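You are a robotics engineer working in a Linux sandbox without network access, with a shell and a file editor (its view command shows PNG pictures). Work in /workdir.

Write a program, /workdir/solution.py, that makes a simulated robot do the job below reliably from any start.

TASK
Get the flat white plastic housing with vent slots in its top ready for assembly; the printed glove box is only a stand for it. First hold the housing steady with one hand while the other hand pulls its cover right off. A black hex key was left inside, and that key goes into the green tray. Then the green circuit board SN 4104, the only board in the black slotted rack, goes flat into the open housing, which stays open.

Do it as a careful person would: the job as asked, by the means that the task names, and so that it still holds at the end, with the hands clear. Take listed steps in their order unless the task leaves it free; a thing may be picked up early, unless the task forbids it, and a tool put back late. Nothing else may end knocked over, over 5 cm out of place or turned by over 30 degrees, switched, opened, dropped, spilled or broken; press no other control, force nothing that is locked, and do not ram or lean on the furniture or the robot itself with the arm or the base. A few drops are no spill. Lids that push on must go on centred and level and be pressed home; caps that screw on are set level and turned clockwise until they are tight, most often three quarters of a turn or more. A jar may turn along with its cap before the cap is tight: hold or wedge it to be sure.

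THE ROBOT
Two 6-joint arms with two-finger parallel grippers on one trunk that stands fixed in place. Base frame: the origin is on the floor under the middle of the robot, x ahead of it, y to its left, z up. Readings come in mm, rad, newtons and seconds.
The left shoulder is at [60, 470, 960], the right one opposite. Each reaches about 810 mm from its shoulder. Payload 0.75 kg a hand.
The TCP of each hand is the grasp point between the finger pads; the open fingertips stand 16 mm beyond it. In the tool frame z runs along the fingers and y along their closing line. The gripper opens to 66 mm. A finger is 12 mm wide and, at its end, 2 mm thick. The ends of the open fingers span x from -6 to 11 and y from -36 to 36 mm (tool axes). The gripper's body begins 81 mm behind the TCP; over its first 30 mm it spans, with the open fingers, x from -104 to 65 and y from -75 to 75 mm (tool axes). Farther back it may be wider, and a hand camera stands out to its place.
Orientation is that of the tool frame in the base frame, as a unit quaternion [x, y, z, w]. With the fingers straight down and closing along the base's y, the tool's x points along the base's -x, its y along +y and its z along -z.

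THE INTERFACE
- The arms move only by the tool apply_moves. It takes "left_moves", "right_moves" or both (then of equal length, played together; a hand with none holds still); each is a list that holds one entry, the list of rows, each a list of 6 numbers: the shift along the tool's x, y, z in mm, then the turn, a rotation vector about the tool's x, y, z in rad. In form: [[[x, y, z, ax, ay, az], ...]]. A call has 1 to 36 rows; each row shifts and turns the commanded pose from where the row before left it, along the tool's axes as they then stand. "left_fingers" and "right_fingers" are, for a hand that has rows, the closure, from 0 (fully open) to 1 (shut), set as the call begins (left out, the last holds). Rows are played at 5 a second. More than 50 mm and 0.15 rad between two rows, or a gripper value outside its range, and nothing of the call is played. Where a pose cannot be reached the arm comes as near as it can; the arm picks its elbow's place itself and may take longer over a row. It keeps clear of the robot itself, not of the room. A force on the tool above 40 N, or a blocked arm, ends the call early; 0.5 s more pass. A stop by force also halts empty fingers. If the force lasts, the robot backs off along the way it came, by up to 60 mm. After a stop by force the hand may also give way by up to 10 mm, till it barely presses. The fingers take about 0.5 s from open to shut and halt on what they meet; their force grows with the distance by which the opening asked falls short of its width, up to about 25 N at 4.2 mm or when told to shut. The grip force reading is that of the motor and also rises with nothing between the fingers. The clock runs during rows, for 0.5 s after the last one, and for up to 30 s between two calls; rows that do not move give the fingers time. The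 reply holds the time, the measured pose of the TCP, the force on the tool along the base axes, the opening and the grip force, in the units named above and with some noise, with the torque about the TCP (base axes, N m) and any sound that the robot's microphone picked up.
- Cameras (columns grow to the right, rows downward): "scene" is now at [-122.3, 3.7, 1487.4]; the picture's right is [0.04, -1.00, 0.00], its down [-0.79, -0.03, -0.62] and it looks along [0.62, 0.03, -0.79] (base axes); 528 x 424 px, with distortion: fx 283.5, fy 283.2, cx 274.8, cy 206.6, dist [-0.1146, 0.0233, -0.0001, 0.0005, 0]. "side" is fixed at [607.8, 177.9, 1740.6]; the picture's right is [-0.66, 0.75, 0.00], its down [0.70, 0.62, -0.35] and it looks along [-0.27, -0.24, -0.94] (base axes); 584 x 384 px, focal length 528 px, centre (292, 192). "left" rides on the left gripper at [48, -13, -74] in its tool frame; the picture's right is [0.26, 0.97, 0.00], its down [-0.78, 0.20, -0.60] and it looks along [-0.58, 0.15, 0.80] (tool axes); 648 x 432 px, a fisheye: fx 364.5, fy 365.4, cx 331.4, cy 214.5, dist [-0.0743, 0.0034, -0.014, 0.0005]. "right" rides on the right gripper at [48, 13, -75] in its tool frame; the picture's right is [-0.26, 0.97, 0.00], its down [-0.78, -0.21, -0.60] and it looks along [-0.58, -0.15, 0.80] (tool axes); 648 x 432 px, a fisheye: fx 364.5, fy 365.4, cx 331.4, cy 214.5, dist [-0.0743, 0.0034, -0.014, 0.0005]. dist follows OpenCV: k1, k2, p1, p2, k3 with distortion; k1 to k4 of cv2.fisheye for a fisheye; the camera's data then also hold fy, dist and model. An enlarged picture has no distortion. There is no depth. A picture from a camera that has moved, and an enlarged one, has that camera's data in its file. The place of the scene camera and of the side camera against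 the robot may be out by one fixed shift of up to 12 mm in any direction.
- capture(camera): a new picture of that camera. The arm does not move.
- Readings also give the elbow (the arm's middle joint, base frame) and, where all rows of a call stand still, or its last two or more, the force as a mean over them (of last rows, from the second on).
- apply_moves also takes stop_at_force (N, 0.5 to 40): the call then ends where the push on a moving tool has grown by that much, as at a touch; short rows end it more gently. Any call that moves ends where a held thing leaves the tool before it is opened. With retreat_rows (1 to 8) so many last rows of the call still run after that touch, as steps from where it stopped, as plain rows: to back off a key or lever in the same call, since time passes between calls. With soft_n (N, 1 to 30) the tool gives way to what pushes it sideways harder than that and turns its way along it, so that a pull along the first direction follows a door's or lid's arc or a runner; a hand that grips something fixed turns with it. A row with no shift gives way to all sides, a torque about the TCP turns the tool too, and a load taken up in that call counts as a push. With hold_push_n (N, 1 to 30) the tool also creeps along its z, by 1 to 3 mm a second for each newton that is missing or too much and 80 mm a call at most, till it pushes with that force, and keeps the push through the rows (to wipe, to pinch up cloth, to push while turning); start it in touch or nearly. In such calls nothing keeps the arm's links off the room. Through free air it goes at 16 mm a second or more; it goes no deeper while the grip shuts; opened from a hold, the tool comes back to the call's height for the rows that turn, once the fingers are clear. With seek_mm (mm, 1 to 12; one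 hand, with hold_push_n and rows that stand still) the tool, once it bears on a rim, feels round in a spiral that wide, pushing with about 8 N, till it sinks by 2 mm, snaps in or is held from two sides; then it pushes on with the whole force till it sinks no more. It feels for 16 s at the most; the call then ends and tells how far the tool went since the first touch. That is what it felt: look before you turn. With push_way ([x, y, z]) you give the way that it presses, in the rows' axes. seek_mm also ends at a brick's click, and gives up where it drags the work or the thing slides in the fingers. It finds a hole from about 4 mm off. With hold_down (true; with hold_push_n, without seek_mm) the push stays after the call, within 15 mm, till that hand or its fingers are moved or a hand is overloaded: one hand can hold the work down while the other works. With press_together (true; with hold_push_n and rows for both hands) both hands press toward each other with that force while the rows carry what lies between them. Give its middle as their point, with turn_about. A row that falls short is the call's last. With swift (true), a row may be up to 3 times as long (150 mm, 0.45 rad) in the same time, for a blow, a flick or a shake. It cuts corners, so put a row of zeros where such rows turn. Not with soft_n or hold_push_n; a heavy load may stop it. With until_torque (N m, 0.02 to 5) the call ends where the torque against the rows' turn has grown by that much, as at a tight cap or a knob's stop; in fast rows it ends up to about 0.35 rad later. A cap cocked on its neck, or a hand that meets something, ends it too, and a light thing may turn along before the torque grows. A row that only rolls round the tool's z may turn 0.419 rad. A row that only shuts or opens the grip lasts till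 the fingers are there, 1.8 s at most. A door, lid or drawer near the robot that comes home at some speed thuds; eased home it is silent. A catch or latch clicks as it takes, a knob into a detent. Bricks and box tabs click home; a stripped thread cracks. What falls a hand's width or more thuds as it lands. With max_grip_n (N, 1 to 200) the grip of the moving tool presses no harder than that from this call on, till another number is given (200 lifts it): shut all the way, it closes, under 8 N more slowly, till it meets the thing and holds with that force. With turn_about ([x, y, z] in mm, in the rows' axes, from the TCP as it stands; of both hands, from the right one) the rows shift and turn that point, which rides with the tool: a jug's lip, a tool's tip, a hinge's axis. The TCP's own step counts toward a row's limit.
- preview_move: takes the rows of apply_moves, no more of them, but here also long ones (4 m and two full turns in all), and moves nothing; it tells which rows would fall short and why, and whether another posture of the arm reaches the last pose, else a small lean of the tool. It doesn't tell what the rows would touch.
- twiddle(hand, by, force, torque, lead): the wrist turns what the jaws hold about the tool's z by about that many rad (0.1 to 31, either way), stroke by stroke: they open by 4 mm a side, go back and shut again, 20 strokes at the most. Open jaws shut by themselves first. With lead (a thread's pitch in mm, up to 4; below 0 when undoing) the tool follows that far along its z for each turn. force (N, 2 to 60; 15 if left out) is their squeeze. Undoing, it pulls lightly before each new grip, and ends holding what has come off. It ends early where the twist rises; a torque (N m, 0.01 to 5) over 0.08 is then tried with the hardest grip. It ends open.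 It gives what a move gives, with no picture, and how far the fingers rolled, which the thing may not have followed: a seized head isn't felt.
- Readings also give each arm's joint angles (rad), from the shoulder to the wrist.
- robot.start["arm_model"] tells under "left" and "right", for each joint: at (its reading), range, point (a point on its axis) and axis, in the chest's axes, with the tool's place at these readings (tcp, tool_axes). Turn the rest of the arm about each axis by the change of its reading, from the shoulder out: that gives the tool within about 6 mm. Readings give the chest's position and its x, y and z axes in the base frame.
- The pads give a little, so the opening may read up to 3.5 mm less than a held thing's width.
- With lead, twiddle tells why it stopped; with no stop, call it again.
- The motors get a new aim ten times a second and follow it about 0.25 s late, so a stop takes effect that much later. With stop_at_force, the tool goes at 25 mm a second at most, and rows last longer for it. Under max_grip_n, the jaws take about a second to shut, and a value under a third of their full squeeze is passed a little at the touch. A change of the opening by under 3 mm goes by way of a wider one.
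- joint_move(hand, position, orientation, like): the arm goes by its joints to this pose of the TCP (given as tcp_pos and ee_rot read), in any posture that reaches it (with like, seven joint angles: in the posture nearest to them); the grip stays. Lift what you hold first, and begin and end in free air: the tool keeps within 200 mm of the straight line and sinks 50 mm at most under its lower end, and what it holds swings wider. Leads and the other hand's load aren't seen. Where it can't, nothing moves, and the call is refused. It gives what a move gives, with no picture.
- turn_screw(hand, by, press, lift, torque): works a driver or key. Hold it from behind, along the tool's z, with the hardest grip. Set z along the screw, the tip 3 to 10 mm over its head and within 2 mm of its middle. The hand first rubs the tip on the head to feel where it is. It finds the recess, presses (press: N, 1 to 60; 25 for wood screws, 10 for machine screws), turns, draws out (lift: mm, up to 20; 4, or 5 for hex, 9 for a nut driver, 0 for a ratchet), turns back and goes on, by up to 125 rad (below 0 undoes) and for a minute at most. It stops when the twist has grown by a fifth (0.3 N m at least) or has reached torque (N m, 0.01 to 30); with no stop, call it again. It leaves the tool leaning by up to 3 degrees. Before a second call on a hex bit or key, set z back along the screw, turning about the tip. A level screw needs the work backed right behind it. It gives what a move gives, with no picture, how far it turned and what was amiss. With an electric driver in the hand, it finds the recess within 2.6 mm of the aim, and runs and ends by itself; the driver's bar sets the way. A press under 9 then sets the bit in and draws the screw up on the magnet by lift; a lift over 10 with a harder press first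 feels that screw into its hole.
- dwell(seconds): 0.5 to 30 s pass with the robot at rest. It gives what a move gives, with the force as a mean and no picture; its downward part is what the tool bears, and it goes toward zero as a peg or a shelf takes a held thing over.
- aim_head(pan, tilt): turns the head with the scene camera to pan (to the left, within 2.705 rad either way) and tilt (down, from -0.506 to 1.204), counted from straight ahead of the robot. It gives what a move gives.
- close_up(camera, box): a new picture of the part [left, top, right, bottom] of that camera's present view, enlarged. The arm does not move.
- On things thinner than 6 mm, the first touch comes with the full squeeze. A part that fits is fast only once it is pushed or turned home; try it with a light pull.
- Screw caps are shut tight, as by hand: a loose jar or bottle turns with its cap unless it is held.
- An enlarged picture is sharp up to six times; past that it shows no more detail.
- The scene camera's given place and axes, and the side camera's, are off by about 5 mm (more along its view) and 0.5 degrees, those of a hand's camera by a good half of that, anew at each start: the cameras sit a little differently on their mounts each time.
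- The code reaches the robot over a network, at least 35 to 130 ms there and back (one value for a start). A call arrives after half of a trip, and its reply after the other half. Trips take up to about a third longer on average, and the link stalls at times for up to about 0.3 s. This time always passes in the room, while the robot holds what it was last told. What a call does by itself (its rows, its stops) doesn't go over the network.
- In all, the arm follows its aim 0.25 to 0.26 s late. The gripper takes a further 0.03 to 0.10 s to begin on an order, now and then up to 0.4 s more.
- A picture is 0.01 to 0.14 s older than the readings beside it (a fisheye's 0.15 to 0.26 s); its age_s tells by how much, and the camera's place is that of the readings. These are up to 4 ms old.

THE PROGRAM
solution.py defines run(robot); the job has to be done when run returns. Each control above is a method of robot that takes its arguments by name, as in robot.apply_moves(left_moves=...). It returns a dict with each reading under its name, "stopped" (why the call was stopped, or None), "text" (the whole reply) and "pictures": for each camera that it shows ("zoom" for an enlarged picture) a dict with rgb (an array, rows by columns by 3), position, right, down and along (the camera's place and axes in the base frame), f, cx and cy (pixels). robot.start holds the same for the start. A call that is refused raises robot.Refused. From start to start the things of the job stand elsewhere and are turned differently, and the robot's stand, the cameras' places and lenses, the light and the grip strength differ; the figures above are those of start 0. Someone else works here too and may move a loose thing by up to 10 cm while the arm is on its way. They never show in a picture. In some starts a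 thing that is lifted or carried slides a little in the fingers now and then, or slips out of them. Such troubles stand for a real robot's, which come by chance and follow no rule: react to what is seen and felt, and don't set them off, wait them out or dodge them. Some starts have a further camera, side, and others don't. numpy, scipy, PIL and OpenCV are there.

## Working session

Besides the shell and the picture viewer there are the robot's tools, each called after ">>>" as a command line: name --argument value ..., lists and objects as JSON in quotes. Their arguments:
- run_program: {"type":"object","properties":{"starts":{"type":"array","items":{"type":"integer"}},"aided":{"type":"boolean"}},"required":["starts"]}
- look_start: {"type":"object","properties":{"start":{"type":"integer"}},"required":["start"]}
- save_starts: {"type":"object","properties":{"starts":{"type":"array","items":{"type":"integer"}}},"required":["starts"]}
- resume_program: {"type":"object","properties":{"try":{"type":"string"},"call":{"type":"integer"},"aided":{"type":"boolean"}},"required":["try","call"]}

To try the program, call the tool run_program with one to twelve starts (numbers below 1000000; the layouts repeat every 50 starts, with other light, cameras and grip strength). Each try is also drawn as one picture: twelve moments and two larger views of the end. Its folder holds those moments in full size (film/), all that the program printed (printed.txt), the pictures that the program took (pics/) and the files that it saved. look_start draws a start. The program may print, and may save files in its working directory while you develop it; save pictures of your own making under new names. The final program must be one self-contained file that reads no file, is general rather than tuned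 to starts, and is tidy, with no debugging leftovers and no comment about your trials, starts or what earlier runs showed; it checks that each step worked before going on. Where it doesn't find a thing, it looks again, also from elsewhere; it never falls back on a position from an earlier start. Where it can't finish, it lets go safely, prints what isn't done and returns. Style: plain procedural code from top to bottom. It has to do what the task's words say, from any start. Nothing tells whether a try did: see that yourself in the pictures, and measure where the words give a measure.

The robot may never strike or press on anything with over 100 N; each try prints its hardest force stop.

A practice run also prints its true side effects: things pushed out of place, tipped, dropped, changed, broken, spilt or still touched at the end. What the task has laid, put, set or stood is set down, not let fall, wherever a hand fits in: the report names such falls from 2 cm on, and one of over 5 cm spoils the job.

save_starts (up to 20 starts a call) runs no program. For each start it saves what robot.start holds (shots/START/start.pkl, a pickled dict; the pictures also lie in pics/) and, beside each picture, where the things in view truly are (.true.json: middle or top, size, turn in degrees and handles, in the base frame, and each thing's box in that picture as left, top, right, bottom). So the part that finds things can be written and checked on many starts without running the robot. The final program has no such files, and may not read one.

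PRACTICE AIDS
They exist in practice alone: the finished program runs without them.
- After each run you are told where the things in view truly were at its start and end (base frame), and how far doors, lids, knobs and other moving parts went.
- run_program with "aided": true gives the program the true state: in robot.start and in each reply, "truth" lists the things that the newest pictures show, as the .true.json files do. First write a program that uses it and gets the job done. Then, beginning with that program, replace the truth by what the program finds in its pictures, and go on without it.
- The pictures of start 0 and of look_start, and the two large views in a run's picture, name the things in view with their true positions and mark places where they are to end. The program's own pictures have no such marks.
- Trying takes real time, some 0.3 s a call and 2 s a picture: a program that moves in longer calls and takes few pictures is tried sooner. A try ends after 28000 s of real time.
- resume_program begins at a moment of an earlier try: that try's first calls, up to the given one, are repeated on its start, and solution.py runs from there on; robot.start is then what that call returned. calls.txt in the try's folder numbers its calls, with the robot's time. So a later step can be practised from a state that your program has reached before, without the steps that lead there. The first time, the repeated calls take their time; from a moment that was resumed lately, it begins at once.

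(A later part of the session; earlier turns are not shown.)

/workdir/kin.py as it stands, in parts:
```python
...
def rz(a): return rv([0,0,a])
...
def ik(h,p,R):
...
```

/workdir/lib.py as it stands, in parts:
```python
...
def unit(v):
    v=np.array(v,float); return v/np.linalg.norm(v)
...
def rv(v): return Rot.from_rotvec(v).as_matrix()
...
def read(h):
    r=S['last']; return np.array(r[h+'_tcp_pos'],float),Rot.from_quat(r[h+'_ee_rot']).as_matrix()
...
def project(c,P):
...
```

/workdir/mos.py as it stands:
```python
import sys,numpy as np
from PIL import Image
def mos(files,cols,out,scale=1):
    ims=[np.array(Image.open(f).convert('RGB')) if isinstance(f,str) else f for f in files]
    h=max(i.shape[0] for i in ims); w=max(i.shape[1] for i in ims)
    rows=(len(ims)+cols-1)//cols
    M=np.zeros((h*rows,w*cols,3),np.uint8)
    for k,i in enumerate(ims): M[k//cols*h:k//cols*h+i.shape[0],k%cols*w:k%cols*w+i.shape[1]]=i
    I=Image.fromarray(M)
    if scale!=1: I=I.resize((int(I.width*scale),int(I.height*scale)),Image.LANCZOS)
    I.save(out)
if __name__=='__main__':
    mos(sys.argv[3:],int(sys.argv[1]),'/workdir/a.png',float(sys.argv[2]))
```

View /workdir/a.png

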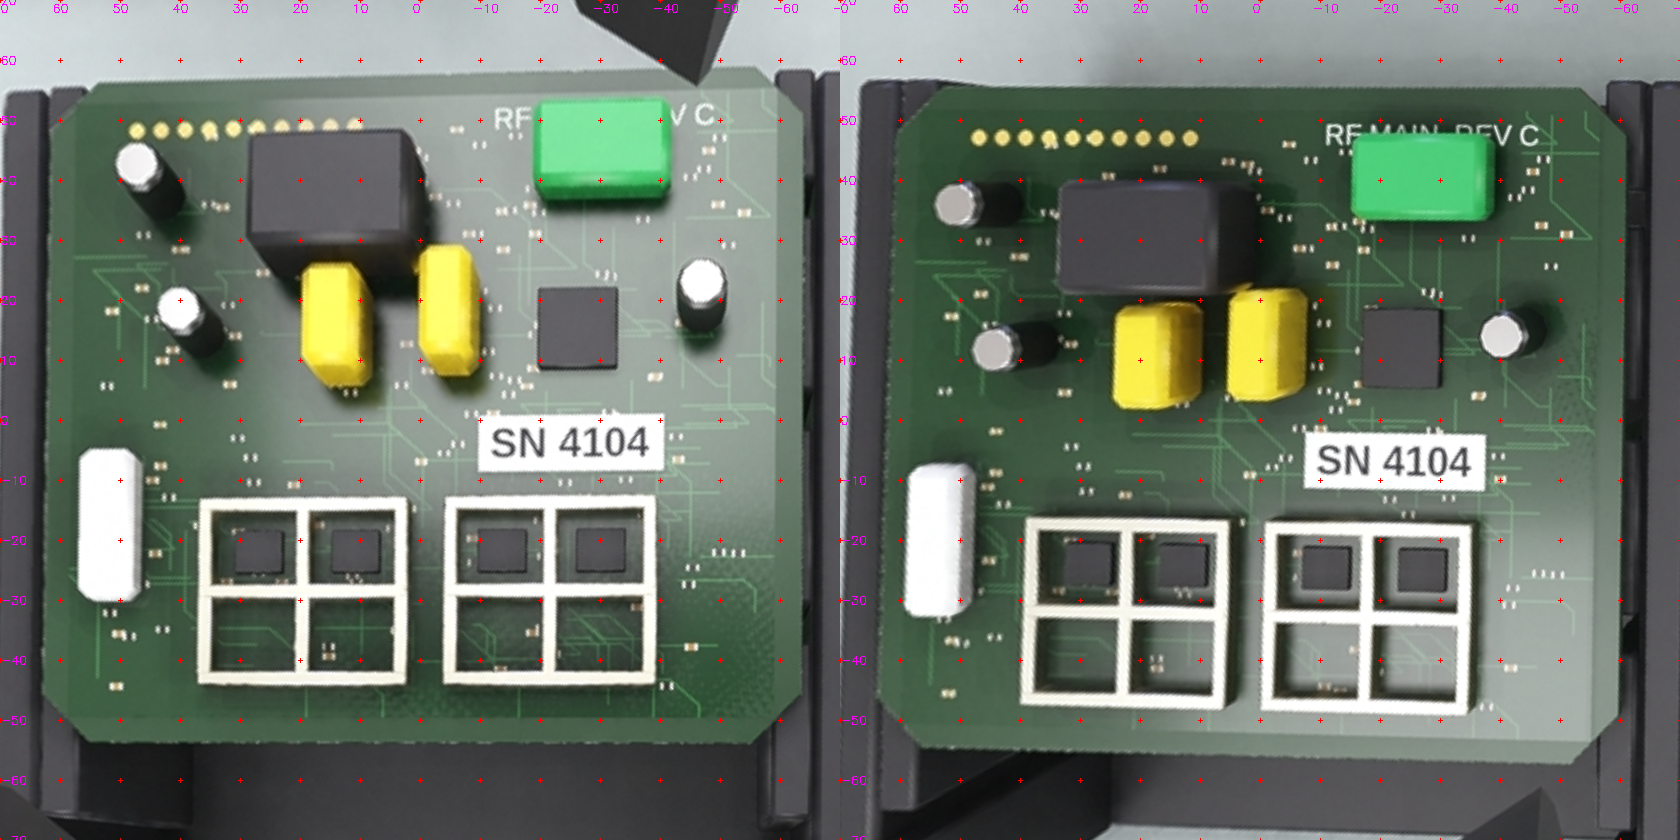

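```bash
cd /workdir; cat > vis.py <<'E'
from scipy.ndimage import map_coordinates, gaussian_filter1d
def axes(c): return np.column_stack([c['right'],c['down'],c['along']])
def top_view(c,R,t,half,k,img=None):
    """The picture redrawn on the plane z=0 of the frame (R,t); rows follow its x, columns its y."""
    g=(np.arange(int(2*half*k))+.5)/k-half; X,Y=np.meshgrid(g,g,indexing='ij')
    P=t+X.reshape(-1,1)*R[:,0]+Y.reshape(-1,1)*R[:,1]
    uv=project(c,P); uv[(P-c['position'])@c['along']<5]=-9
    return cv2.remap(c['rgb'] if img is None else img,uv.astype(np.float32).reshape(len(g),len(g),2),None,cv2.INTER_LINEAR)
def line(a,b,n,step=3.0,trim=1.0):
    a,b=np.array(a,float),np.array(b,float); L=np.linalg.norm(b-a); d=(b-a)/L
    s=np.linspace(trim,L-trim,max(1,int(round((L-2*trim)/step))+1)) if L>2*trim+1 else np.array([L/2])
    return np.column_stack([a+s[:,None]*d,np.tile(d,(len(s),1)),np.tile(n,(len(s),1))])
def rectangle(x0,x1,y0,y1,z,bright=1,step=3.0,trim=1.0):
    return np.vstack([line([x0,y0,z],[x0,y1,z],[bright,0,0],step,trim),line([x1,y0,z],[x1,y1,z],[-bright,0,0],step,trim),
                      line([x0,y0,z],[x1,y0,z],[0,bright,0],step,trim),line([x0,y1,z],[x1,y1,z],[0,-bright,0],step,trim)])
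def seek_edges(c,grey,R,t,E,reach,either=False):
    P=E[:,:3]@R.T+t; uv=project(c,P)
    d=project(c,P+0.1*E[:,3:6]@R.T)-uv; n=np.column_stack([-d[:,1],d[:,0]]); n/=np.linalg.norm(n,axis=1,keepdims=True)+1e-12
    m=((project(c,P+0.1*E[:,6:9]@R.T)-uv)*n).sum(1)*10; n*=np.sign(m)[:,None]; m=np.abs(m)
    span=np.maximum(reach*m,1.5); K=int(np.ceil(min(span.max(),40)*2))+4; s=np.arange(-K,K+1)*0.5
    tan=np.column_stack([-n[:,1],n[:,0]]); prof=0
    for a in (-1.5,0,1.5):
        Q=uv[:,None]+s[None,:,None]*n[:,None]+a*tan[:,None]
        prof=prof+map_coordinates(grey,[Q[...,1],Q[...,0]],order=1,cval=np.nan)/3
    g=gaussian_filter1d(prof,1.6,axis=1,order=1)*2
    if either is not False: g=np.where(np.reshape(either,(-1,1)),np.abs(g),g)
    g=np.nan_to_num(g); peak=(g>=np.roll(g,1,1))&(g>=np.roll(g,-1,1))&(np.abs(s)<=span[:,None]); peak[:,[0,-1]]=False
    i=np.argmax(np.where(peak,g*(1-0.5*(s/span[:,None])**2),0),1); i=np.clip(i,1,len(s)-2); r=np.arange(len(E))
    a,b,e=g[r,i-1],g[r,i],g[r,i+1]; off=s[i]+0.25*(a-e)/np.minimum(a-2*b+e,-1e-9)
    ok=peak[r,i]&(b>1.5)&(m>0.25)
    return uv+off[:,None]*n,n,ok,b
def grey_of(c): return c['rgb'].astype(np.float32).mean(2)
def fit_pose(c,R,t,E,reaches=(3,2,1.2,0.8),either=False,grey=None):
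    grey=grey_of(c) if grey is None else grey
    for reach in reaches:
        q,n,ok,b=seek_edges(c,grey,R,t,E,reach,either)
        if ok.sum()<12: return R,t,0.0
        X,q,n=E[ok,:3],q[ok],n[ok]; pxmm=c['f']/np.linalg.norm(t-c['position'])
        for it in range(5):
            P=X@R.T+t; uv=project(c,P); res=((q-uv)*n).sum(1)
            G=np.column_stack([((project(c,P+0.01*e)-uv)*n).sum(1)*100 for e in np.eye(3)])
            J=np.hstack([np.cross(P-t,G),G]); sg=max(0.4,reach*pxmm*0.25); w=1/(1+(res/sg)**2)**2
            x=np.linalg.solve(J.T@(J*w[:,None])+np.diag([30,30,30,1e-3,1e-3,1e-3]),J.T@(w*res))
            R,t=rv(x[:3])@R,t+x[3:]
    return R,t,float((np.abs(res)<1.0).sum()/len(E))
def match(img,tpl,k,angles,scales=(1,)):
    best=(-1,None,0); n=tpl.shape[0]
    for a in angles:
        for s in scales:
            M=cv2.getRotationMatrix2D(((n-1)/2,(n-1)/2),np.degrees(a),s)
            r=cv2.matchTemplate(img,cv2.warpAffine(tpl,M,(n,n)),cv2.TM_CCOEFF_NORMED)
            _,v,_,(j,i)=cv2.minMaxLoc(r)
            if v>best[0]: best=(v,(np.array([i,j])+n/2-img.shape[0]/2)/k,a)
    return best
def paint(boxes,half,k):
    g=(np.arange(int(2*half*k)*4)+.5)/k/4-half; im=np.zeros((len(g),len(g)),np.float32)
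    for x0,x1,y0,y1,v in boxes: im[np.ix_((g>x0)&(g<x1),(g>y0)&(g<y1))]=v
    return cv2.resize(im,None,fx=.25,fy=.25,interpolation=cv2.INTER_AREA)
E
cat lib0.py kin.py vis.py > lib.py
cat > an3.py <<'E'
from lib import *
from mos import mos
from scipy.optimize import least_squares
np.set_printoptions(precision=2)
LL={st:pickle.load(open(f'runs/010_start{st}/cal.pkl','rb')) for st in (39,2)}
def cover_E(p,outline=True):
    x0,x1,pitch,w,zz=p
    E=[rectangle(x0,x1,(i-4.5)*pitch-w/2,(i-4.5)*pitch+w/2,0,-1,6,2) for i in range(10)]
    if outline: E.append(rectangle(-64+zz,64-zz,-71.5+zz,71.5-zz,-0.7,1,4,6))
    return np.vstack(E)
def board_E(p):
    fx,fy0,fy1,fa,fb,bar,fz,lx,ly,la,lb=p[:11]
    E=[rectangle(-55,55,-62.5,62.5,0,1,4,9)]
    for fy in (fy0,fy1):
        E.append(rectangle(fx-fa,fx+fa,fy-fb,fy+fb,fz,1,3,2))
        for sx in (-1,1):
            for sy in (-1,1):
                E.append(rectangle(*sorted([fx+sx*bar/2,fx+sx*(fa-bar)]),*sorted([fy+sy*bar/2,fy+sy*(fb-bar)]),fz,-1,4,3))
    E.append(rectangle(lx-la,lx+la,ly-lb,ly+lb,0.1,1,3,1.5))
    return np.vstack(E)
def ridge(im,k):
    g=cv2.GaussianBlur(im.astype(np.float32).mean(2),(0,0),0.4*k); K=cv2.getStructuringElement(cv2.MORPH_ELLIPSE,(int(4.5*k)|1,)*2)
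    cl=cv2.morphologyEx(g,cv2.MORPH_CLOSE,K); return np.clip((cl-g)/(cl+1),0,0.12)*(g>110)
pc=[-5,45,6.7,2.2,0.5]; pb=[-30.5,20,-20,15,17,2,3.5,-5,-24.5,4.5,15]
if __name__=='__main__':
  V=[]
  for st,L in LL.items():
    for e in L:
        c=e['zoom']; k=1.5
        if e['obj']=='cover':
            t=np.array(e['T']['housing cover']['centre'])+[0,0,3]
            tpl=paint([(-25,25,(i-4.5)*6.7-1.1,(i-4.5)*6.7+1.1,1) for i in range(10)],44,k)
            v,xy,a=match(ridge(top_view(c,np.eye(3),t,120,k),k).astype(np.float32),tpl,k,np.radians(np.arange(-9,10,3)),(0.94,0.97,1,1.03,1.06))
            R=rz(a); t=t+[*xy,0]-R@[20,0,0]
            R,t,q=fit_pose(c,R,t,cover_E(pc,False),(3,3,2,1.2))
            R,t,q=fit_pose(c,R,t,cover_E(pc),(2.5,2,1.2))
        else:
            t=np.array(e['T']['circuit board']['centre']); t[2]=861.6
            bx=[]
            for fy in (20,-20):
                bx+=[(-15,15,fy-17,fy+17,1)]+[(*sorted([sx,sx*13]),*sorted([fy+sy,fy+sy*15]),0) for sx in(-1,1) for sy in(-1,1)]
            g=top_view(c,np.eye(3),t+[0,0,3],120,k).astype(np.float32).mean(2); g=cv2.morphologyEx(g,cv2.MORPH_TOPHAT,np.ones((7,7)))
            v,xy,a=match(g,paint(bx,44,k),k,np.radians(np.arange(-9,10,3)),(0.95,1,1.05))
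            R=rz(a); t=t+[*xy,0]-R@[-30.5,0,0]
            R,t,q=fit_pose(c,R,t,board_E(pb),(3,3,2,1.2,1.2))
        e['pose']=(R,t); e['score']=(v,q); e['st']=st; V.append(e)
  print(np.array([e['score'] for e in V]).T)
  for obj,fn,p in (('cover',cover_E,pc),('board',board_E,pb)):
    W=[e for e in V if e['obj']==obj and e['score'][1]>0.3][::(3 if obj=='cover' else 1)]
    for rep in range(3):
        E0=fn(p); ei=np.zeros(len(E0),bool)
        if obj=='board': ei[:len(rectangle(-55,55,-62.5,62.5,0,1,4,9))]=True
        obs=[seek_edges(e['zoom'],grey_of(e['zoom']),*e['pose'],E0,2 if rep<1 else 1,ei) for e in W]
        D=np.array([(fn(np.array(p)+1e-4*d)[:,:3]-E0[:,:3])*1e4 for d in np.eye(len(p))])
        def f(x):
            X=E0[:,:3]+np.tensordot(x[:len(p)],D,1); out=[x[:len(p)]*(0.1 if obj=='board' else np.array([.1,.1,.1,.1,100]))]
            for i,(e,(q,n,ok,b)) in enumerate(zip(W,obs)):
                y=x[len(p)+6*i:][:6]; R,t=e['pose']
                out.append(((q-project(e['zoom'],X@(rv(y[:3]/100)@R).T+t+y[3:]))*n).sum(1)[ok])
            return np.concatenate(out)
        r=least_squares(f,np.zeros(len(p)+6*len(W)),loss='cauchy',f_scale=0.5,max_nfev=12)
        p=np.array(p)+r.x[:len(p)]
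        for i,e in enumerate(W):
            y=r.x[len(p)+6*i:][:6]; e['pose']=(rv(y[:3]/100)@e['pose'][0],e['pose'][1]+y[3:])
        print(obj,p,np.median(np.abs(r.fun)))
  pickle.dump(V,open('V.pkl','wb'))
E
time python3 an3.py
```

```text
[[0.77 0.64 0.44 0.81 0.45 0.77 0.47 0.63 0.43 0.82 0.82 0.45 0.45 0.82 0.78 0.75 0.72 0.77 0.78 0.69 0.7  0.76 0.7  0.65 0.42 0.58 0.69 0.42 0.57 0.45 0.62 0.44 0.41 0.42 0.43 0.44 0.55 0.65 0.45
  0.43 0.46 0.43 0.55 0.78 0.63 0.74 0.84 0.84 0.84 0.82 0.84 0.87 0.45 0.8  0.53 0.44 0.44 0.68 0.75 0.71 0.7  0.78 0.67 0.73 0.81 0.76 0.45 0.44 0.45 0.45 0.45 0.45 0.43 0.74 0.46 0.45 0.51 0.43
  0.71 0.49 0.42 0.45 0.42 0.46 0.44 0.45 0.45 0.43]
 [0.63 0.59 0.46 0.59 0.56 0.59 0.57 0.59 0.39 0.59 0.62 0.48 0.54 0.59 0.69 0.64 0.53 0.73 0.66 0.62 0.69 0.51 0.59 0.69 0.47 0.66 0.71 0.49 0.63 0.49 0.58 0.53 0.41 0.46 0.5  0.45 0.67 0.68 0.53
  0.6  0.57 0.55 0.61 0.69 0.67 0.67 0.72 0.75 0.67 0.69 0.69 0.7  0.58 0.6  0.64 0.35 0.4  0.67 0.81 0.65 0.71 0.68 0.65 0.69 0.81 0.68 0.46 0.47 0.54 0.59 0.57 0.54 0.47 0.69 0.65 0.46 0.68 0.42
  0.67 0.59 0.34 0.45 0.45 0.51 0.46 0.46 0.48 0.33]]
cover [-4.89 44.94  6.72  2.2   0.5 ] 0.1883298025575845
cover [-4.9  44.91  6.72  2.21  0.5 ] 0.13986776253644045
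cover [-4.9  44.9   6.72  2.21  0.5 ] 0.13873544020970954Traceback (most recent call last):
  File "/workdir/an3.py", line 54, in <module>
    D=np.array([(fn(np.array(p)+1e-4*d)[:,:3]-E0[:,:3])*1e4 for d in np.eye(len(p))])
                 ~~~~~~~~~~~~~~~~~~~~~~~~~~~~^~~~~~~~~
ValueError: operands could not be broadcast together with shapes (302,3) (310,3) 

real	1m1.758s
user	0m59.778s
sys	0m2.711s
```

```bash
cd /workdir; sed -i 's|int(round((L-2\*trim)/step))+1|int((L-2*trim)/step+0.613)+1|' vis.py; cat lib0.py kin.py vis.py > lib.py
cat > an4.py <<'E'
from an3 import *
ims=[]
for e in LL[39][2:7:2]+LL[2][22:27]:
    c=e['zoom']; k=1.0; t=np.array(e['T']['housing cover']['centre'])+[0,0,3]
    im=top_view(c,np.eye(3),t,120,k); r=ridge(im,k)
    ims.append(np.vstack([im,np.dstack([(r*2000).astype(np.uint8)]*3)]))
mos(ims,8,'a.png')
E
python3 an4.py
```

```text
(no output)
```

View /workdir/a.png

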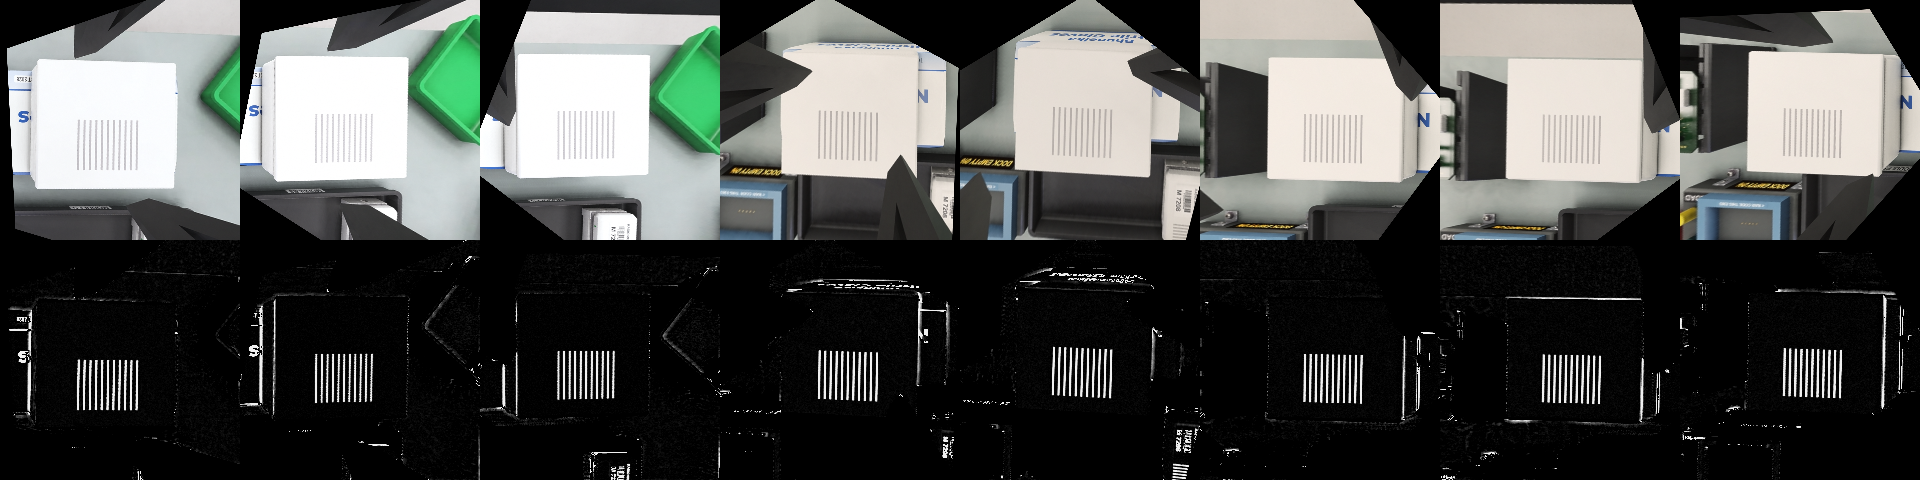

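```bash
cd /workdir; cat >> vis.py <<'E'
SLOT_Y=(np.arange(10)-4.5)*6.72
SLOTS=np.vstack([rectangle(-4.9,44.9,y-1.1,y+1.1,0,-1,6,2) for y in SLOT_Y])
COVER=np.vstack([SLOTS,rectangle(-63.5,63.5,-71,71,-0.7,1,4,6)])
def fit_points(c,R,t,X,q):
    for it in range(12):
        P=X@R.T+t; uv=project(c,P)
        G=np.stack([(project(c,P+0.01*e)-uv)*100 for e in np.eye(3)],2)
        J=np.concatenate([np.cross((P-t)[:,None],G),G],2).reshape(-1,6)
        x=np.linalg.solve(J.T@J+np.diag([300,300,300,1e-3,1e-3,1e-3]),J.T@(q-uv).ravel())
        R,t=rv(x[:3])@R,t+x[3:]
    return R,t
def slot_ends(c,t,half,k):
    g=cv2.GaussianBlur(top_view(c,np.eye(3),t,half,k,grey_of(c)),(0,0),0.45*k)
    cl=cv2.morphologyEx(g,cv2.MORPH_CLOSE,cv2.getStructuringElement(cv2.MORPH_ELLIPSE,(int(5*k)|1,)*2))
    r=(cl-g)/(cl+1)
    for level in (0.06,0.03,0.1,0.015):
        n,lab,st,_=cv2.connectedComponentsWithStats(((r>level)&(cl>90)).astype(np.uint8))
        bars=[]
        for i in np.flatnonzero((st[:,4]>30*k*k)&(st[:,4]<300*k*k)):
            x,y,w,h=st[i,:4]; p=(np.argwhere(lab[y:y+h,x:x+w]==i)+[y+.5,x+.5])/k-half
            m=p.mean(0); ev,vec=np.linalg.eigh(np.cov(p.T)); d=vec[:,1]*np.sign(vec[0,1]+1e-9); s=(p-m)@d
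            if 36<np.ptp(s)<68 and ev[0]<2.2: bars.append([m+d*s.min(),m+d*s.max()])
        bars=np.array(bars).reshape(-1,2,2); mid=bars.mean(1)
        for b in bars:
            d=unit(b[1]-b[0]); along=(mid-b.mean(0))@d; side=(mid-b.mean(0))@[-d[1],d[0]]
            row=np.flatnonzero((np.abs(along)<12)&(side>-1)&(side<78)); row=row[np.argsort(side[row])]
            if len(row)==10 and np.ptp(np.diff(side[row]))<2.5:
                return np.column_stack([bars[row].reshape(-1,2)+t[:2],np.full(20,t[2])])
def find_cover(c,t,half=130,k=2):
    P=slot_ends(c,np.array(t,float),half,k)
    if P is None: return None
    X=np.array([[x,y,0] for y in SLOT_Y for x in (-4.9,44.9)]); d=(P[1::2]-P[::2]).mean(0); R=rz(np.arctan2(d[1],d[0]))
    R,t=fit_points(c,R,P.mean(0)-R@X.mean(0),X,project(c,P))
    R,t,q=fit_pose(c,R,t,SLOTS,(2,1.2))
    R,t,_=fit_pose(c,R,t,COVER,(2.5,1.5,1))
    return R,t,q
E
cat lib0.py kin.py vis.py > lib.py
python3 - <<'E'
s=open('/workdir/an3.py').read()
a=s.index("            tpl=paint([(-25"); b=s.index("        else:")
s=s[:a]+"            r=find_cover(c,t)\n            if r is None: print('miss'); continue\n            R,t,q=r; v=1\n"+s[b:]
s=s.replace("(('cover',cover_E,pc),('board',board_E,pb))","(('board',board_E,pb),)").replace("(0.95,1,1.05)","(0.9,0.95,1,1.05)")
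open('/workdir/an3.py','w').write(s)
E
time python3 an3.py
cat > an5.py <<'E'
from lib import *
from scipy.optimize import least_squares
V=pickle.load(open('V.pkl','rb'))
for st in (39,2):
  for h in ('right','left'):
    W=[e for e in V if e['st']==st and e['h']==h]; D=[]
    for e in W:
        R,t=e['pose']; t0=np.array(e['T']['housing cover']['centre'])+[0,0,3] if e['obj']=='cover' else np.array([*e['T']['circuit board']['centre'][:2],861.6])
        p,Rt=e['read']; pt=R.T@(p-t)+t0; Rtt=R.T@Rt; e['true']=(pt,Rtt)
        q=e['q']; qt=min(ik(h,pt,Rtt) or [q*np.nan],key=lambda x:np.abs(x-q).sum())
        if st==39 and len(D)<12: print(h,e['obj'],np.round(q,1),'dp',pt-p,'dr',np.degrees(Rot.from_matrix(R.T).as_rotvec()),'dq',np.degrees(qt-q))
        D.append(np.r_[pt-p,np.degrees(Rot.from_matrix(R.T).as_rotvec()),np.degrees(qt-q)])
    print(st,h,'mean',np.nanmean(D,0),'\n      std',np.nanstd(D,0))
E
python3 an5.py
```

```text
[[1.   1.   1.   1.   1.   1.   1.   1.   1.   1.   1.   1.   1.   1.   0.78 0.75 0.72 0.77 0.78 0.69 0.7  0.76 1.   1.   1.   1.   1.   1.   1.   1.   1.   1.   1.   1.   1.   1.   1.   1.   1.
  1.   1.   1.   1.   1.   1.   1.   1.   1.   1.   1.   1.   1.   1.   1.   1.   1.   1.   1.   0.75 0.71 0.7  0.78 0.67 0.73 0.81 0.76 1.   1.   1.   1.   1.   1.   1.   1.   1.   1.   1.   1.
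  1.   1.   1.   1.   1.   1.   1.   1.   1.   1.  ]
 [0.83 0.88 0.9  0.95 0.97 0.92 0.97 0.89 0.94 0.86 0.95 0.94 0.94 0.88 0.69 0.64 0.53 0.73 0.66 0.62 0.69 0.51 0.98 0.91 0.96 0.88 0.98 0.93 0.89 0.93 0.95 0.94 0.99 0.93 0.99 0.92 0.93 0.94 0.97
  0.97 0.98 0.95 0.95 0.96 0.9  0.92 0.97 0.97 0.95 0.96 0.96 0.97 0.92 0.95 0.85 0.98 0.9  0.91 0.81 0.65 0.71 0.68 0.65 0.69 0.81 0.68 0.94 0.96 0.97 0.97 0.98 0.95 0.95 0.98 0.9  0.96 0.94 0.93
  0.94 0.94 0.95 0.98 0.93 0.97 1.   0.98 0.98 0.9 ]]
board [-30.84  18.18 -21.92  15.22  17.07   2.09   3.51  -6.05 -24.96   4.62  15.15] 0.19646482059449133
board [-30.87  18.06 -22.03  15.2   17.06   2.09   3.5   -6.16 -25.04   4.6   15.13] 0.16578837177251732
board [-30.89  18.06 -22.01  15.19  17.06   2.09   3.51  -6.18 -25.02   4.6   15.14] 0.1644186424723213
right cover [ 0.9  0.7  0.7 -0.   1.9  0.2] dp [-13.2  -3.   17.5] dr [3.1 0.9 1.2] dq [ 0.  -4.7  4.7  2.6 -1.9 -0.6]
right cover [0.9 0.4 1.1 0.  1.6 0. ] dp [  3.1 -14.8  16.1] dr [6.8 7.2 3.3] dq [-5.6 -2.6  1.4  9.9  1.3 -8.6]
right cover [ 0.8  0.4  1.1 -0.1  1.6 -1. ] dp [  4.8 -16.6  -6.7] dr [9.9 3.3 3.1] dq [-6.1 -5.4 10.  10.4 -8.9 -9.5]
right cover [ 1.   0.5  0.9 -0.2  1.5 -3. ] dp [-8.5  6.8 22.8] dr [3.  0.8 1.5] dq [ 0.2 -0.9 -3.1  2.7  1.6 -1.2]
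right cover [ 0.7  0.2  1.5  0.2  1.3 -1. ] dp [  5.9 -10.5  -5.9] dr [7.8 1.1 1.9] dq [ -5.1  -1.8   5.4   9.4  -4.4 -10.5]
right cover [0.9 0.4 1.1 0.  1.3 2.5] dp [-11.4   7.2  28.3] dr [3.  0.3 0.9] dq [ 0.7 -1.3 -2.8  2.   1.9  0.3]
right cover [ 0.7  0.   1.9  0.2  0.6 -2.2] dp [  4.9 -10.1  -5.4] dr [ 7.6 -0.2  0.1] dq [ -4.5  -1.3   5.6  18.7  -5.7 -17.7]
right cover [ 0.9  0.7  0.7 -0.1  1.9 -0.8] dp [  3.4 -18.8   2.3] dr [9.2 4.6 3.3] dq [-5.3 -7.6 12.5  9.2 -8.4 -7. ]
right cover [0.8 0.1 1.7 0.4 1.1 0.4] dp [  4.1 -16.8  17.5] dr [6.1 4.6 2.1] dq [-6.  -1.6  0.7 10.1  4.6 -9.3]
right cover [1.  0.6 0.7 0.  1.8 1.1] dp [ 7.8 16.4 26.7] dr [-0.  10.2 -1.1] dq [nan nan nan nan nan nan]
right cover [ 0.9  0.9  0.4 -0.   1.8 -3. ] dp [-3.4  4.5 16.3] dr [3.6 0.4 1.4] dq [-0.4 -2.2  1.1  2.8 -1.3 -1. ]
right cover [ 0.8  0.2  1.5  0.1  1.3 -0.3] dp [  2.9 -15.1   6.4] dr [6.8 3.7 3. ] dq [ -5.5  -2.8   3.6   9.3  -1.2 -10.4]
39 right mean [-0.3 -1.2  5.5  4.4  1.4  0.8 -2.2 -2.5  3.6  5.7 -3.2 -4.6] 
      std [ 6.3 11.4 12.2  3.   3.8  1.5  2.6  1.9  3.8  4.5  3.7  4.9]
left cover [ 1.2  0.6  1.  -0.3  1.4  0.8] dp [-4.6  3.6 23.9] dr [-2.9  6.7  2.4] dq [-2.1 -0.8 -4.6  7.5  5.1 -1. ]
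left cover [1.  0.5 1.2 0.2 1.  0.9] dp [ 4.5  7.2 19.3] dr [-3.5  8.7  1.7] dq [-4.  -0.1 -2.8  9.6  5.7 -2.1]
left cover [ 1.1  0.5  1.2 -0.4  1.2 -0.5] dp [7.2 9.1 6.8] dr [-6.2  5.5 -0. ] dq [-4.2 -3.6  3.4  9.  -4.4 -4.4]
left cover [ 1.   0.8  0.5 -0.   1.8 -0. ] dp [14.3 14.4 13.2] dr [-6.1  7.3  0.2] dq [-5.6 -2.1  1.7 10.1 -0.2 -2.5]
left cover [ 1.2  0.5  1.1 -0.2  1.3  0.8] dp [-4.6  8.1 27.3] dr [-3.1  6.8  2. ] dq [-2.6 -2.2 -2.6  7.6  4.2 -1.1]
left cover [ 0.9  0.6  0.9  0.1  1.4 -0.5] dp [7.9 5.7 4.5] dr [-5.9  5.1  0.8] dq [-3.8 -1.6  2.8  8.4 -2.3 -3.3]
left cover [ 1.   0.7  0.8 -0.   1.5  0.3] dp [ 6.8  8.  16.3] dr [-4.4  7.2  0.9] dq [-4.1 -0.5 -2.2  8.9  2.7 -2.1]
left cover [ 0.7  0.6  1.   0.5  1.1 -2.7] dp [-7.   4.2  4. ] dr [-6.4 -0.4  6.4] dq [ -0.3  -6.6  13.2   6.3 -12.2  -1.4]
left cover [ 1.   0.7  0.6 -0.3  1.5 -2.2] dp [-6.6  0.7 23.3] dr [-3.   1.5  2.8] dq [-0.1 -0.1 -4.6  1.8  3.7  2.7]
left cover [ 0.8  0.7  0.7  0.2  1.6 -1.1] dp [ 3.5  1.6 -5. ] dr [-7.3  3.   2.1] dq [-2.9 -4.2  9.7  7.5 -8.6 -2.2]
left cover [ 1.   0.3  1.4  0.   1.  -0. ] dp [ 5.3 10.7 10.3] dr [-4.4  5.2  0.8] dq [-4.  -1.9  1.4  8.6  0.3 -4.9]
left cover [ 0.9  0.7  0.8  0.1  1.5 -0.5] dp [8.7 5.5 1.3] dr [-6.6  5.1  0.7] dq [-4.1 -1.8  4.1  8.8 -3.4 -3.7]
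39 left mean [ 2.4  5.6  9.1 -5.3  4.7  2.  -3.  -2.8  3.7  8.2 -2.6 -2.8] 
      std [ 6.4  6.  11.   1.8  2.7  1.7  1.5  3.4  7.5  2.7  6.6  2.5]
2 right mean [  2.5 -10.3   8.9   0.2   2.7  -1.5  -1.8  -1.1   0.9   2.    1.6  -0.6] 
      std [ 8.4 12.9 12.   2.7  2.7  1.9  2.7  2.1  4.   4.2  3.7  4.5]
2 left mean [ 3.5  5.6 15.5 -4.5  3.8 -0.8 -3.2 -1.1 -0.2  8.   1.1 -5.9] 
      std [ 6.1  9.9 12.9  2.   2.3  1.5  1.6  2.4  5.8  2.2  4.8  2.4]
real	0m40.085s
user	0m54.205s
sys	0m2.549s
```

```bash
cd /workdir; cat > an6.py <<'E'
from lib import *
from mos import mos
V=pickle.load(open('V.pkl','rb'))
def overlay(c,R,t,E,col=(255,0,0)):
    im=c['rgb'].copy()
    for u,v in project(c,E[:,:3]@R.T+t): cv2.circle(im,(int(u*16),int(v*16)),14,col,-1,cv2.LINE_AA,4)
    return im
if __name__=='__main__':
  for e in V[14:22]+V[58:66]:
    R,t=e['pose']; t0=np.array([*e['T']['circuit board']['centre'][:2],861.6]); p,Rt=e['read']; print(np.round(e['q'],1),R.T@(p-t)+t0-p,np.degrees(Rot.from_matrix(R.T).as_rotvec()))
  mos([overlay(e['zoom'],*e['pose'],COVER) for e in (V[1],V[2],V[5])],3,'a.png')
  for e in (V[1],V[2],V[5]): print({k:v for k,v in e['zoom'].items() if k!='rgb'})
E
python3 an6.py
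```

```text
[ 0.4  0.   1.7 -0.1  1.5 -0.5] [-3.   5.2 -5.8] [ 2.8 -0.9  0.3]
[ 0.5 -0.1  2.1 -0.1  0.8  2.8] [ 0.3  3.9 -1.8] [ 2.9 -0.5 -0.1]
[0.4 0.2 1.6 0.  1.3 2.4] [-1.8  5.8 -4.5] [ 3.1 -0.7  0.3]
[ 0.4  0.1  1.8  0.   1.4 -0. ] [-8.7  4.8 -6.5] [ 3.  -4.3  0. ]
[-0.1  0.   2.1  0.9  1.3  0.6] [ 4.8 -2.3  0.4] [ 1.2 -2.6 -2.1]
[ 0.2  0.1  1.6  0.   1.4 -2. ] [ 1.2  3.5 -4.9] [ 2.9 -1.8  0.3]
[ 0.4 -0.1  2.   0.1  1.2  0.7] [-1.6  4.9 -2.7] [ 2.8 -1.2 -0.3]
[ 0.5 -0.1  2.   0.1  1.1  1.2] [-7.9  4.  -3.2] [ 3.3 -3.6 -0. ]
[ 0.5 -0.3  2.2 -0.   0.9 -0. ] [-1.6 -3.8  1.9] [-1.   1.2 -1.8]
[ 0.3  0.1  1.6  0.1  1.4 -1.2] [ 1.2 -4.   2.8] [-2.1  1.  -2.3]
[0.5 0.3 1.4 0.  1.5 0.3] [-0.8 -2.6  3.5] [-2.3 -0.2 -2.3]
[ 0.5  0.1  1.8 -0.1  0.9  3. ] [2.6 0.9 1.6] [-1.1  1.4 -2.1]
[ 0.6  0.1  1.7 -0.   1.4  0.5] [-1.4 -3.5  3. ] [-1.7 -0.2 -2.3]
[0.3 0.2 1.6 0.5 1.3 1. ] [-13.4  -7.4   1. ] [ 0.7 -2.5 -1.4]
[ 0.2  0.2  1.6  0.2  1.2 -2.6] [ 2.  -1.4 -0.3] [-1.6  1.9 -1.9]
[ 0.8 -0.2  2.1 -0.5  0.6  2.4] [-1.7  1.6  1.5] [-0.2 -0.5 -1.9]
{'position': array([ 310. , -117.2, 1088.4]), 'right': array([-0.6,  0.8, -0. ]), 'down': array([0.7, 0.5, 0.6]), 'along': array([ 0.5,  0.3, -0.8]), 'f': 555.3, 'cx': 327.1, 'cy': 397.3, 'age_s': 0.206}
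{'position': array([ 385.5, -172. , 1102.6]), 'right': array([-1. , -0. , -0.1]), 'down': array([-0.1,  0.8,  0.6]), 'along': array([ 0. ,  0.6, -0.8]), 'f': 607.6, 'cx': 339.4, 'cy': 414.5, 'age_s': 0.199}
{'position': array([ 387.5,  -15.9, 1143.9]), 'right': array([ 0.9, -0.3,  0.1]), 'down': array([-0.3, -0.9,  0.3]), 'along': array([-0. , -0.3, -1. ]), 'f': 640.4, 'cx': 324.9, 'cy': 443.9, 'age_s': 0.184}
```

View /workdir/a.png

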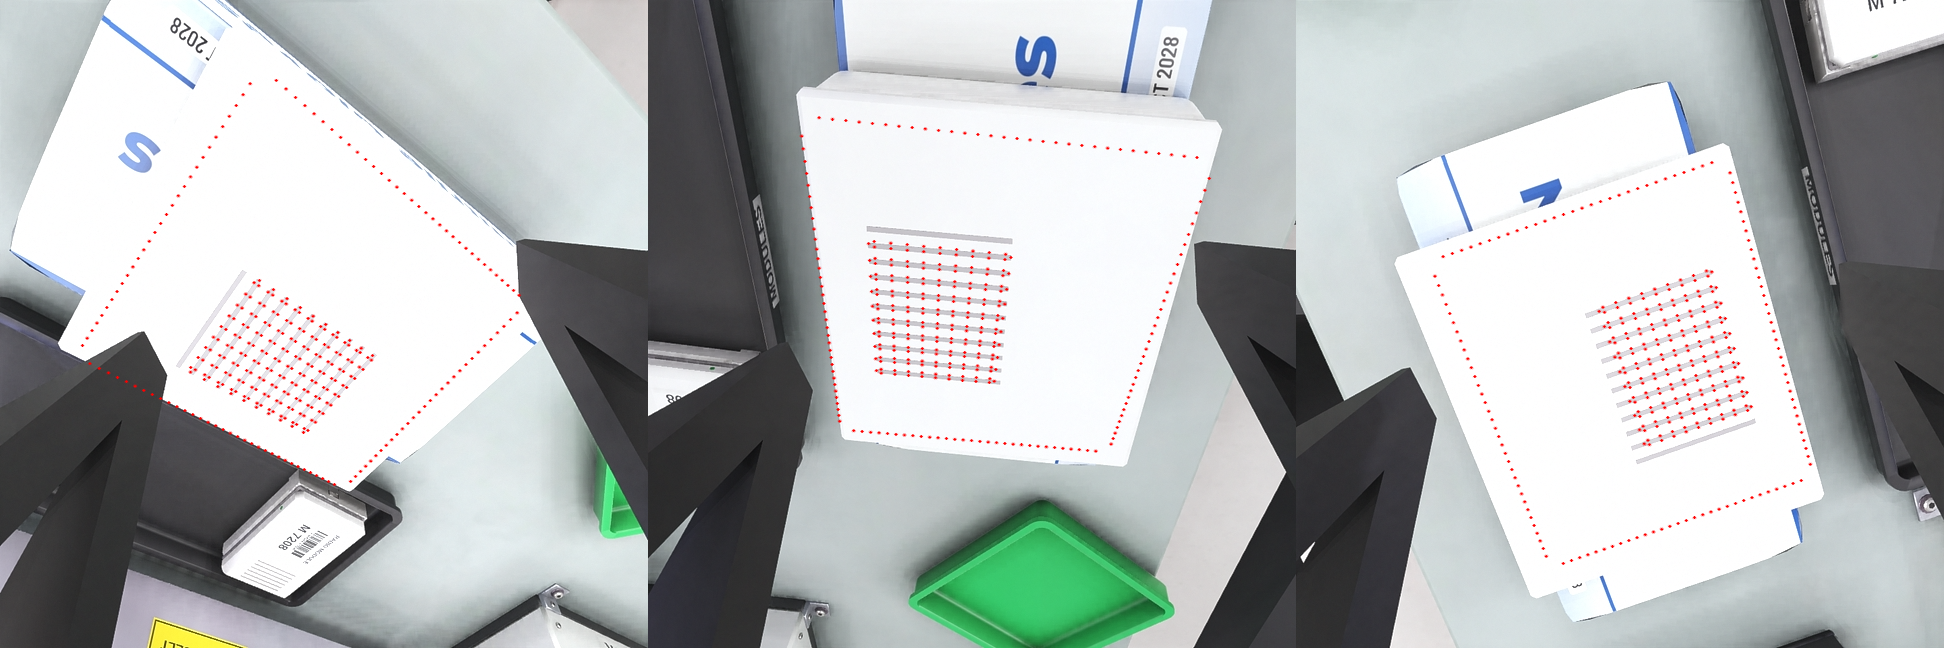

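```bash
cd /workdir; sed -i 's/SLOT_Y=(np.arange(10)-4.5)\*6.72/SLOT_Y=(np.arange(11)-5)*6.0/; s/len(row)==10/len(row)==11/; s/np.full(20,t\[2\])/np.full(22,t[2])/; s/-4.9,44.9/-5,45/g; s/y-1.1,y+1.1/y-1,y+1/' vis.py; cat lib0.py kin.py vis.py > lib.py
sed -i "s/(i-4.5)\*pitch/(i-5)*pitch/g; s/for i in range(10)\]$/for i in range(11)]/; s/pc=\[-5,45,6.7,2.2,0.5\]; pb=.*/pc=[-5,45,6,2,0.5]; pb=[-30.9,18,-22,15.2,17.06,2.09,3.5,-6.2,-25,4.6,15.14]/; s/(('board',board_E,pb),)/(('cover',cover_E,pc),)/; s/  print(np.array(\[e\['score.*//; s/-R@\[-30.5,0,0\]/-R@[-30.9,-2,0]/" an3.py; python3 an3.py; python3 an5.py; python3 an6.py >/dev/null
```

```text
cover [-4.76 45.01  5.98  1.99  0.5 ] 0.09690971814443067
cover [-4.76 45.    5.98  1.99  0.5 ] 0.09193666396326411
cover [-4.76 45.    5.98  1.99  0.5 ] 0.09186503954696773
right cover [ 0.9  0.7  0.7 -0.   1.9  0.2] dp [-4.9  4.  -6.5] dr [3.2 0.8 1.2] dq [-0.2 -2.7  5.9  2.5 -5.2 -1. ]
right cover [0.9 0.4 1.1 0.  1.6 0. ] dp [-5.9  5.9 -4.6] dr [2.8 0.2 0.6] dq [ 0.1 -1.7  3.5  1.8 -4.  -0.6]
right cover [ 0.8  0.4  1.1 -0.1  1.6 -1. ] dp [-4.   5.7 -4.8] dr [3.2 0.  0.9] dq [-0.1 -1.7  3.6  2.3 -4.3 -0.8]
right cover [ 1.   0.5  0.9 -0.2  1.5 -3. ] dp [-4.4  6.3 -5.8] dr [2.6 1.1 1.5] dq [-0.3 -1.3  3.   2.8 -3.6 -0.6]
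right cover [ 0.7  0.2  1.5  0.2  1.3 -1. ] dp [-1.2  5.7 -1. ] dr [ 3.1 -1.  -0.2] dq [-0.1 -1.2  2.5  2.3 -3.7 -1.2]
right cover [0.9 0.4 1.1 0.  1.3 2.5] dp [-5.5  6.6 -2.1] dr [2.7 0.1 0.9] dq [ 0.2 -1.4  3.1  2.  -3.8 -0.6]
right cover [ 0.7  0.   1.9  0.2  0.6 -2.2] dp [1.8 3.4 1.9] dr [ 2.6 -1.1 -1. ] dq [ 0.  -0.5  1.4  2.1 -3.3 -0.7]
right cover [ 0.9  0.7  0.7 -0.1  1.9 -0.8] dp [-4.7  3.7 -7. ] dr [3.5 0.3 1.3] dq [-0.2 -3.4  7.1  2.5 -6.1 -0.7]
right cover [0.8 0.1 1.7 0.4 1.1 0.4] dp [-0.3  4.8 -1.3] dr [ 3.4 -0.7 -0.8] dq [-0.2 -1.1  2.7  3.2 -4.2 -2.1]
right cover [1.  0.6 0.7 0.  1.8 1.1] dp [-6.2  5.2 -5.7] dr [2.8 0.8 1.2] dq [-0.  -2.2  5.   2.3 -4.6 -0.7]
right cover [ 0.9  0.9  0.4 -0.   1.8 -3. ] dp [-5.7  4.  -4.9] dr [3.4 0.5 1.3] dq [-0.2 -5.8 12.   2.7 -8.4 -1. ]
right cover [ 0.8  0.2  1.5  0.1  1.3 -0.3] dp [-2.7  5.8 -2.3] dr [ 3.1 -0.1  0.2] dq [-0.1 -1.1  2.3  2.3 -3.6 -1.1]
39 right mean [-3.   4.8 -3.5  2.9 -0.6  0.3 -0.2 -1.8  3.6  2.4 -4.1 -1. ] 
      std [3.1 1.7 2.4 0.5 1.2 0.9 0.4 1.2 2.4 0.5 1.4 0.6]
left cover [ 1.2  0.6  1.  -0.3  1.4  0.8] dp [ 5.5  0.4 -0.5] dr [-2.5  2.1  3.2] dq [-1.3 -0.1 -0.2  2.4 -0.6  2.1]
left cover [1.  0.5 1.2 0.2 1.  0.9] dp [ 4.8  0.5 -1.2] dr [-1.8  2.2  3.7] dq [-1.  -0.2  0.8  1.8 -1.3  2.4]
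left cover [ 1.1  0.5  1.2 -0.4  1.2 -0.5] dp [ 0.4 -4.7 -0.9] dr [-2.5  1.1  3.5] dq [-0.2  0.4 -0.9  1.2 -0.3  3.5]
left cover [ 1.   0.8  0.5 -0.   1.8 -0. ] dp [ 2.4 -3.1 -3.4] dr [-2.1  0.7  3.4] dq [-0.5 -1.2  2.9  1.4 -3.   3.2]
left cover [ 1.2  0.5  1.1 -0.2  1.3  0.8] dp [ 5.5 -0.2 -1.4] dr [-2.2  2.1  3.3] dq [-1.3 -0.   0.   2.1 -0.9  2.4]
left cover [ 0.9  0.6  0.9  0.1  1.4 -0.5] dp [ 2.5 -5.5 -0. ] dr [-1.7  1.5  3.6] dq [-0.4  0.7 -1.   1.5 -0.6  3.4]
left cover [ 1.   0.7  0.8 -0.   1.5  0.3] dp [ 3.8 -2.2 -2. ] dr [-2.2  1.2  3.5] dq [-0.7 -0.3  0.9  1.6 -2.   3. ]
left cover [ 0.7  0.6  1.   0.5  1.1 -2.7] dp [-4.6 -3.9  1.3] dr [-2.1  2.5  3.8] dq [ 0.1 -1.3  2.8  2.3 -2.5  2.9]
left cover [ 1.   0.7  0.6 -0.3  1.5 -2.2] dp [-4.3 -2.4 -4.6] dr [-3.3  1.4  2.8] dq [-0.2 -2.4  5.2  1.7 -3.9  4.6]
left cover [ 0.8  0.7  0.7  0.2  1.6 -1.1] dp [-0.3 -6.4  0.2] dr [-1.6  1.3  3.6] dq [-0.1  0.2 -0.3  1.6 -1.   3.7]
left cover [ 1.   0.3  1.4  0.   1.  -0. ] dp [ 5.  -5.1 -2.4] dr [-2.5  1.6  4.1] dq [-0.6  0.6 -0.2  1.4 -1.6  3.5]
left cover [ 0.9  0.7  0.8  0.1  1.5 -0.5] dp [ 2.  -5.5 -0.1] dr [-1.6  1.4  3.6] dq [-0.4  0.6 -1.   1.6 -0.6  3.5]
39 left mean [ 1.5 -3.1 -1.1 -2.3  1.8  3.5 -0.5 -0.3  0.8  1.8 -1.5  3.2] 
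      std [3.5 2.8 2.  0.5 0.6 0.3 0.5 0.9 1.8 0.8 1.  1.1]
2 right mean [-0.2 -2.8  1.4 -1.4  0.4 -2.3  0.3  0.5 -1.3 -1.6  2.   3. ] 
      std [2.  2.1 1.8 0.6 1.  0.7 0.4 1.3 2.5 0.5 1.5 0.6]
2 left mean [-0.1 -3.6  1.4 -1.9 -0.2  1.   0.1 -0.9  1.4  0.7 -2.3  1.1] 
      std [1.7 1.5 1.2 0.5 0.3 0.4 0.3 0.5 1.  0.5 0.8 0.6]
```

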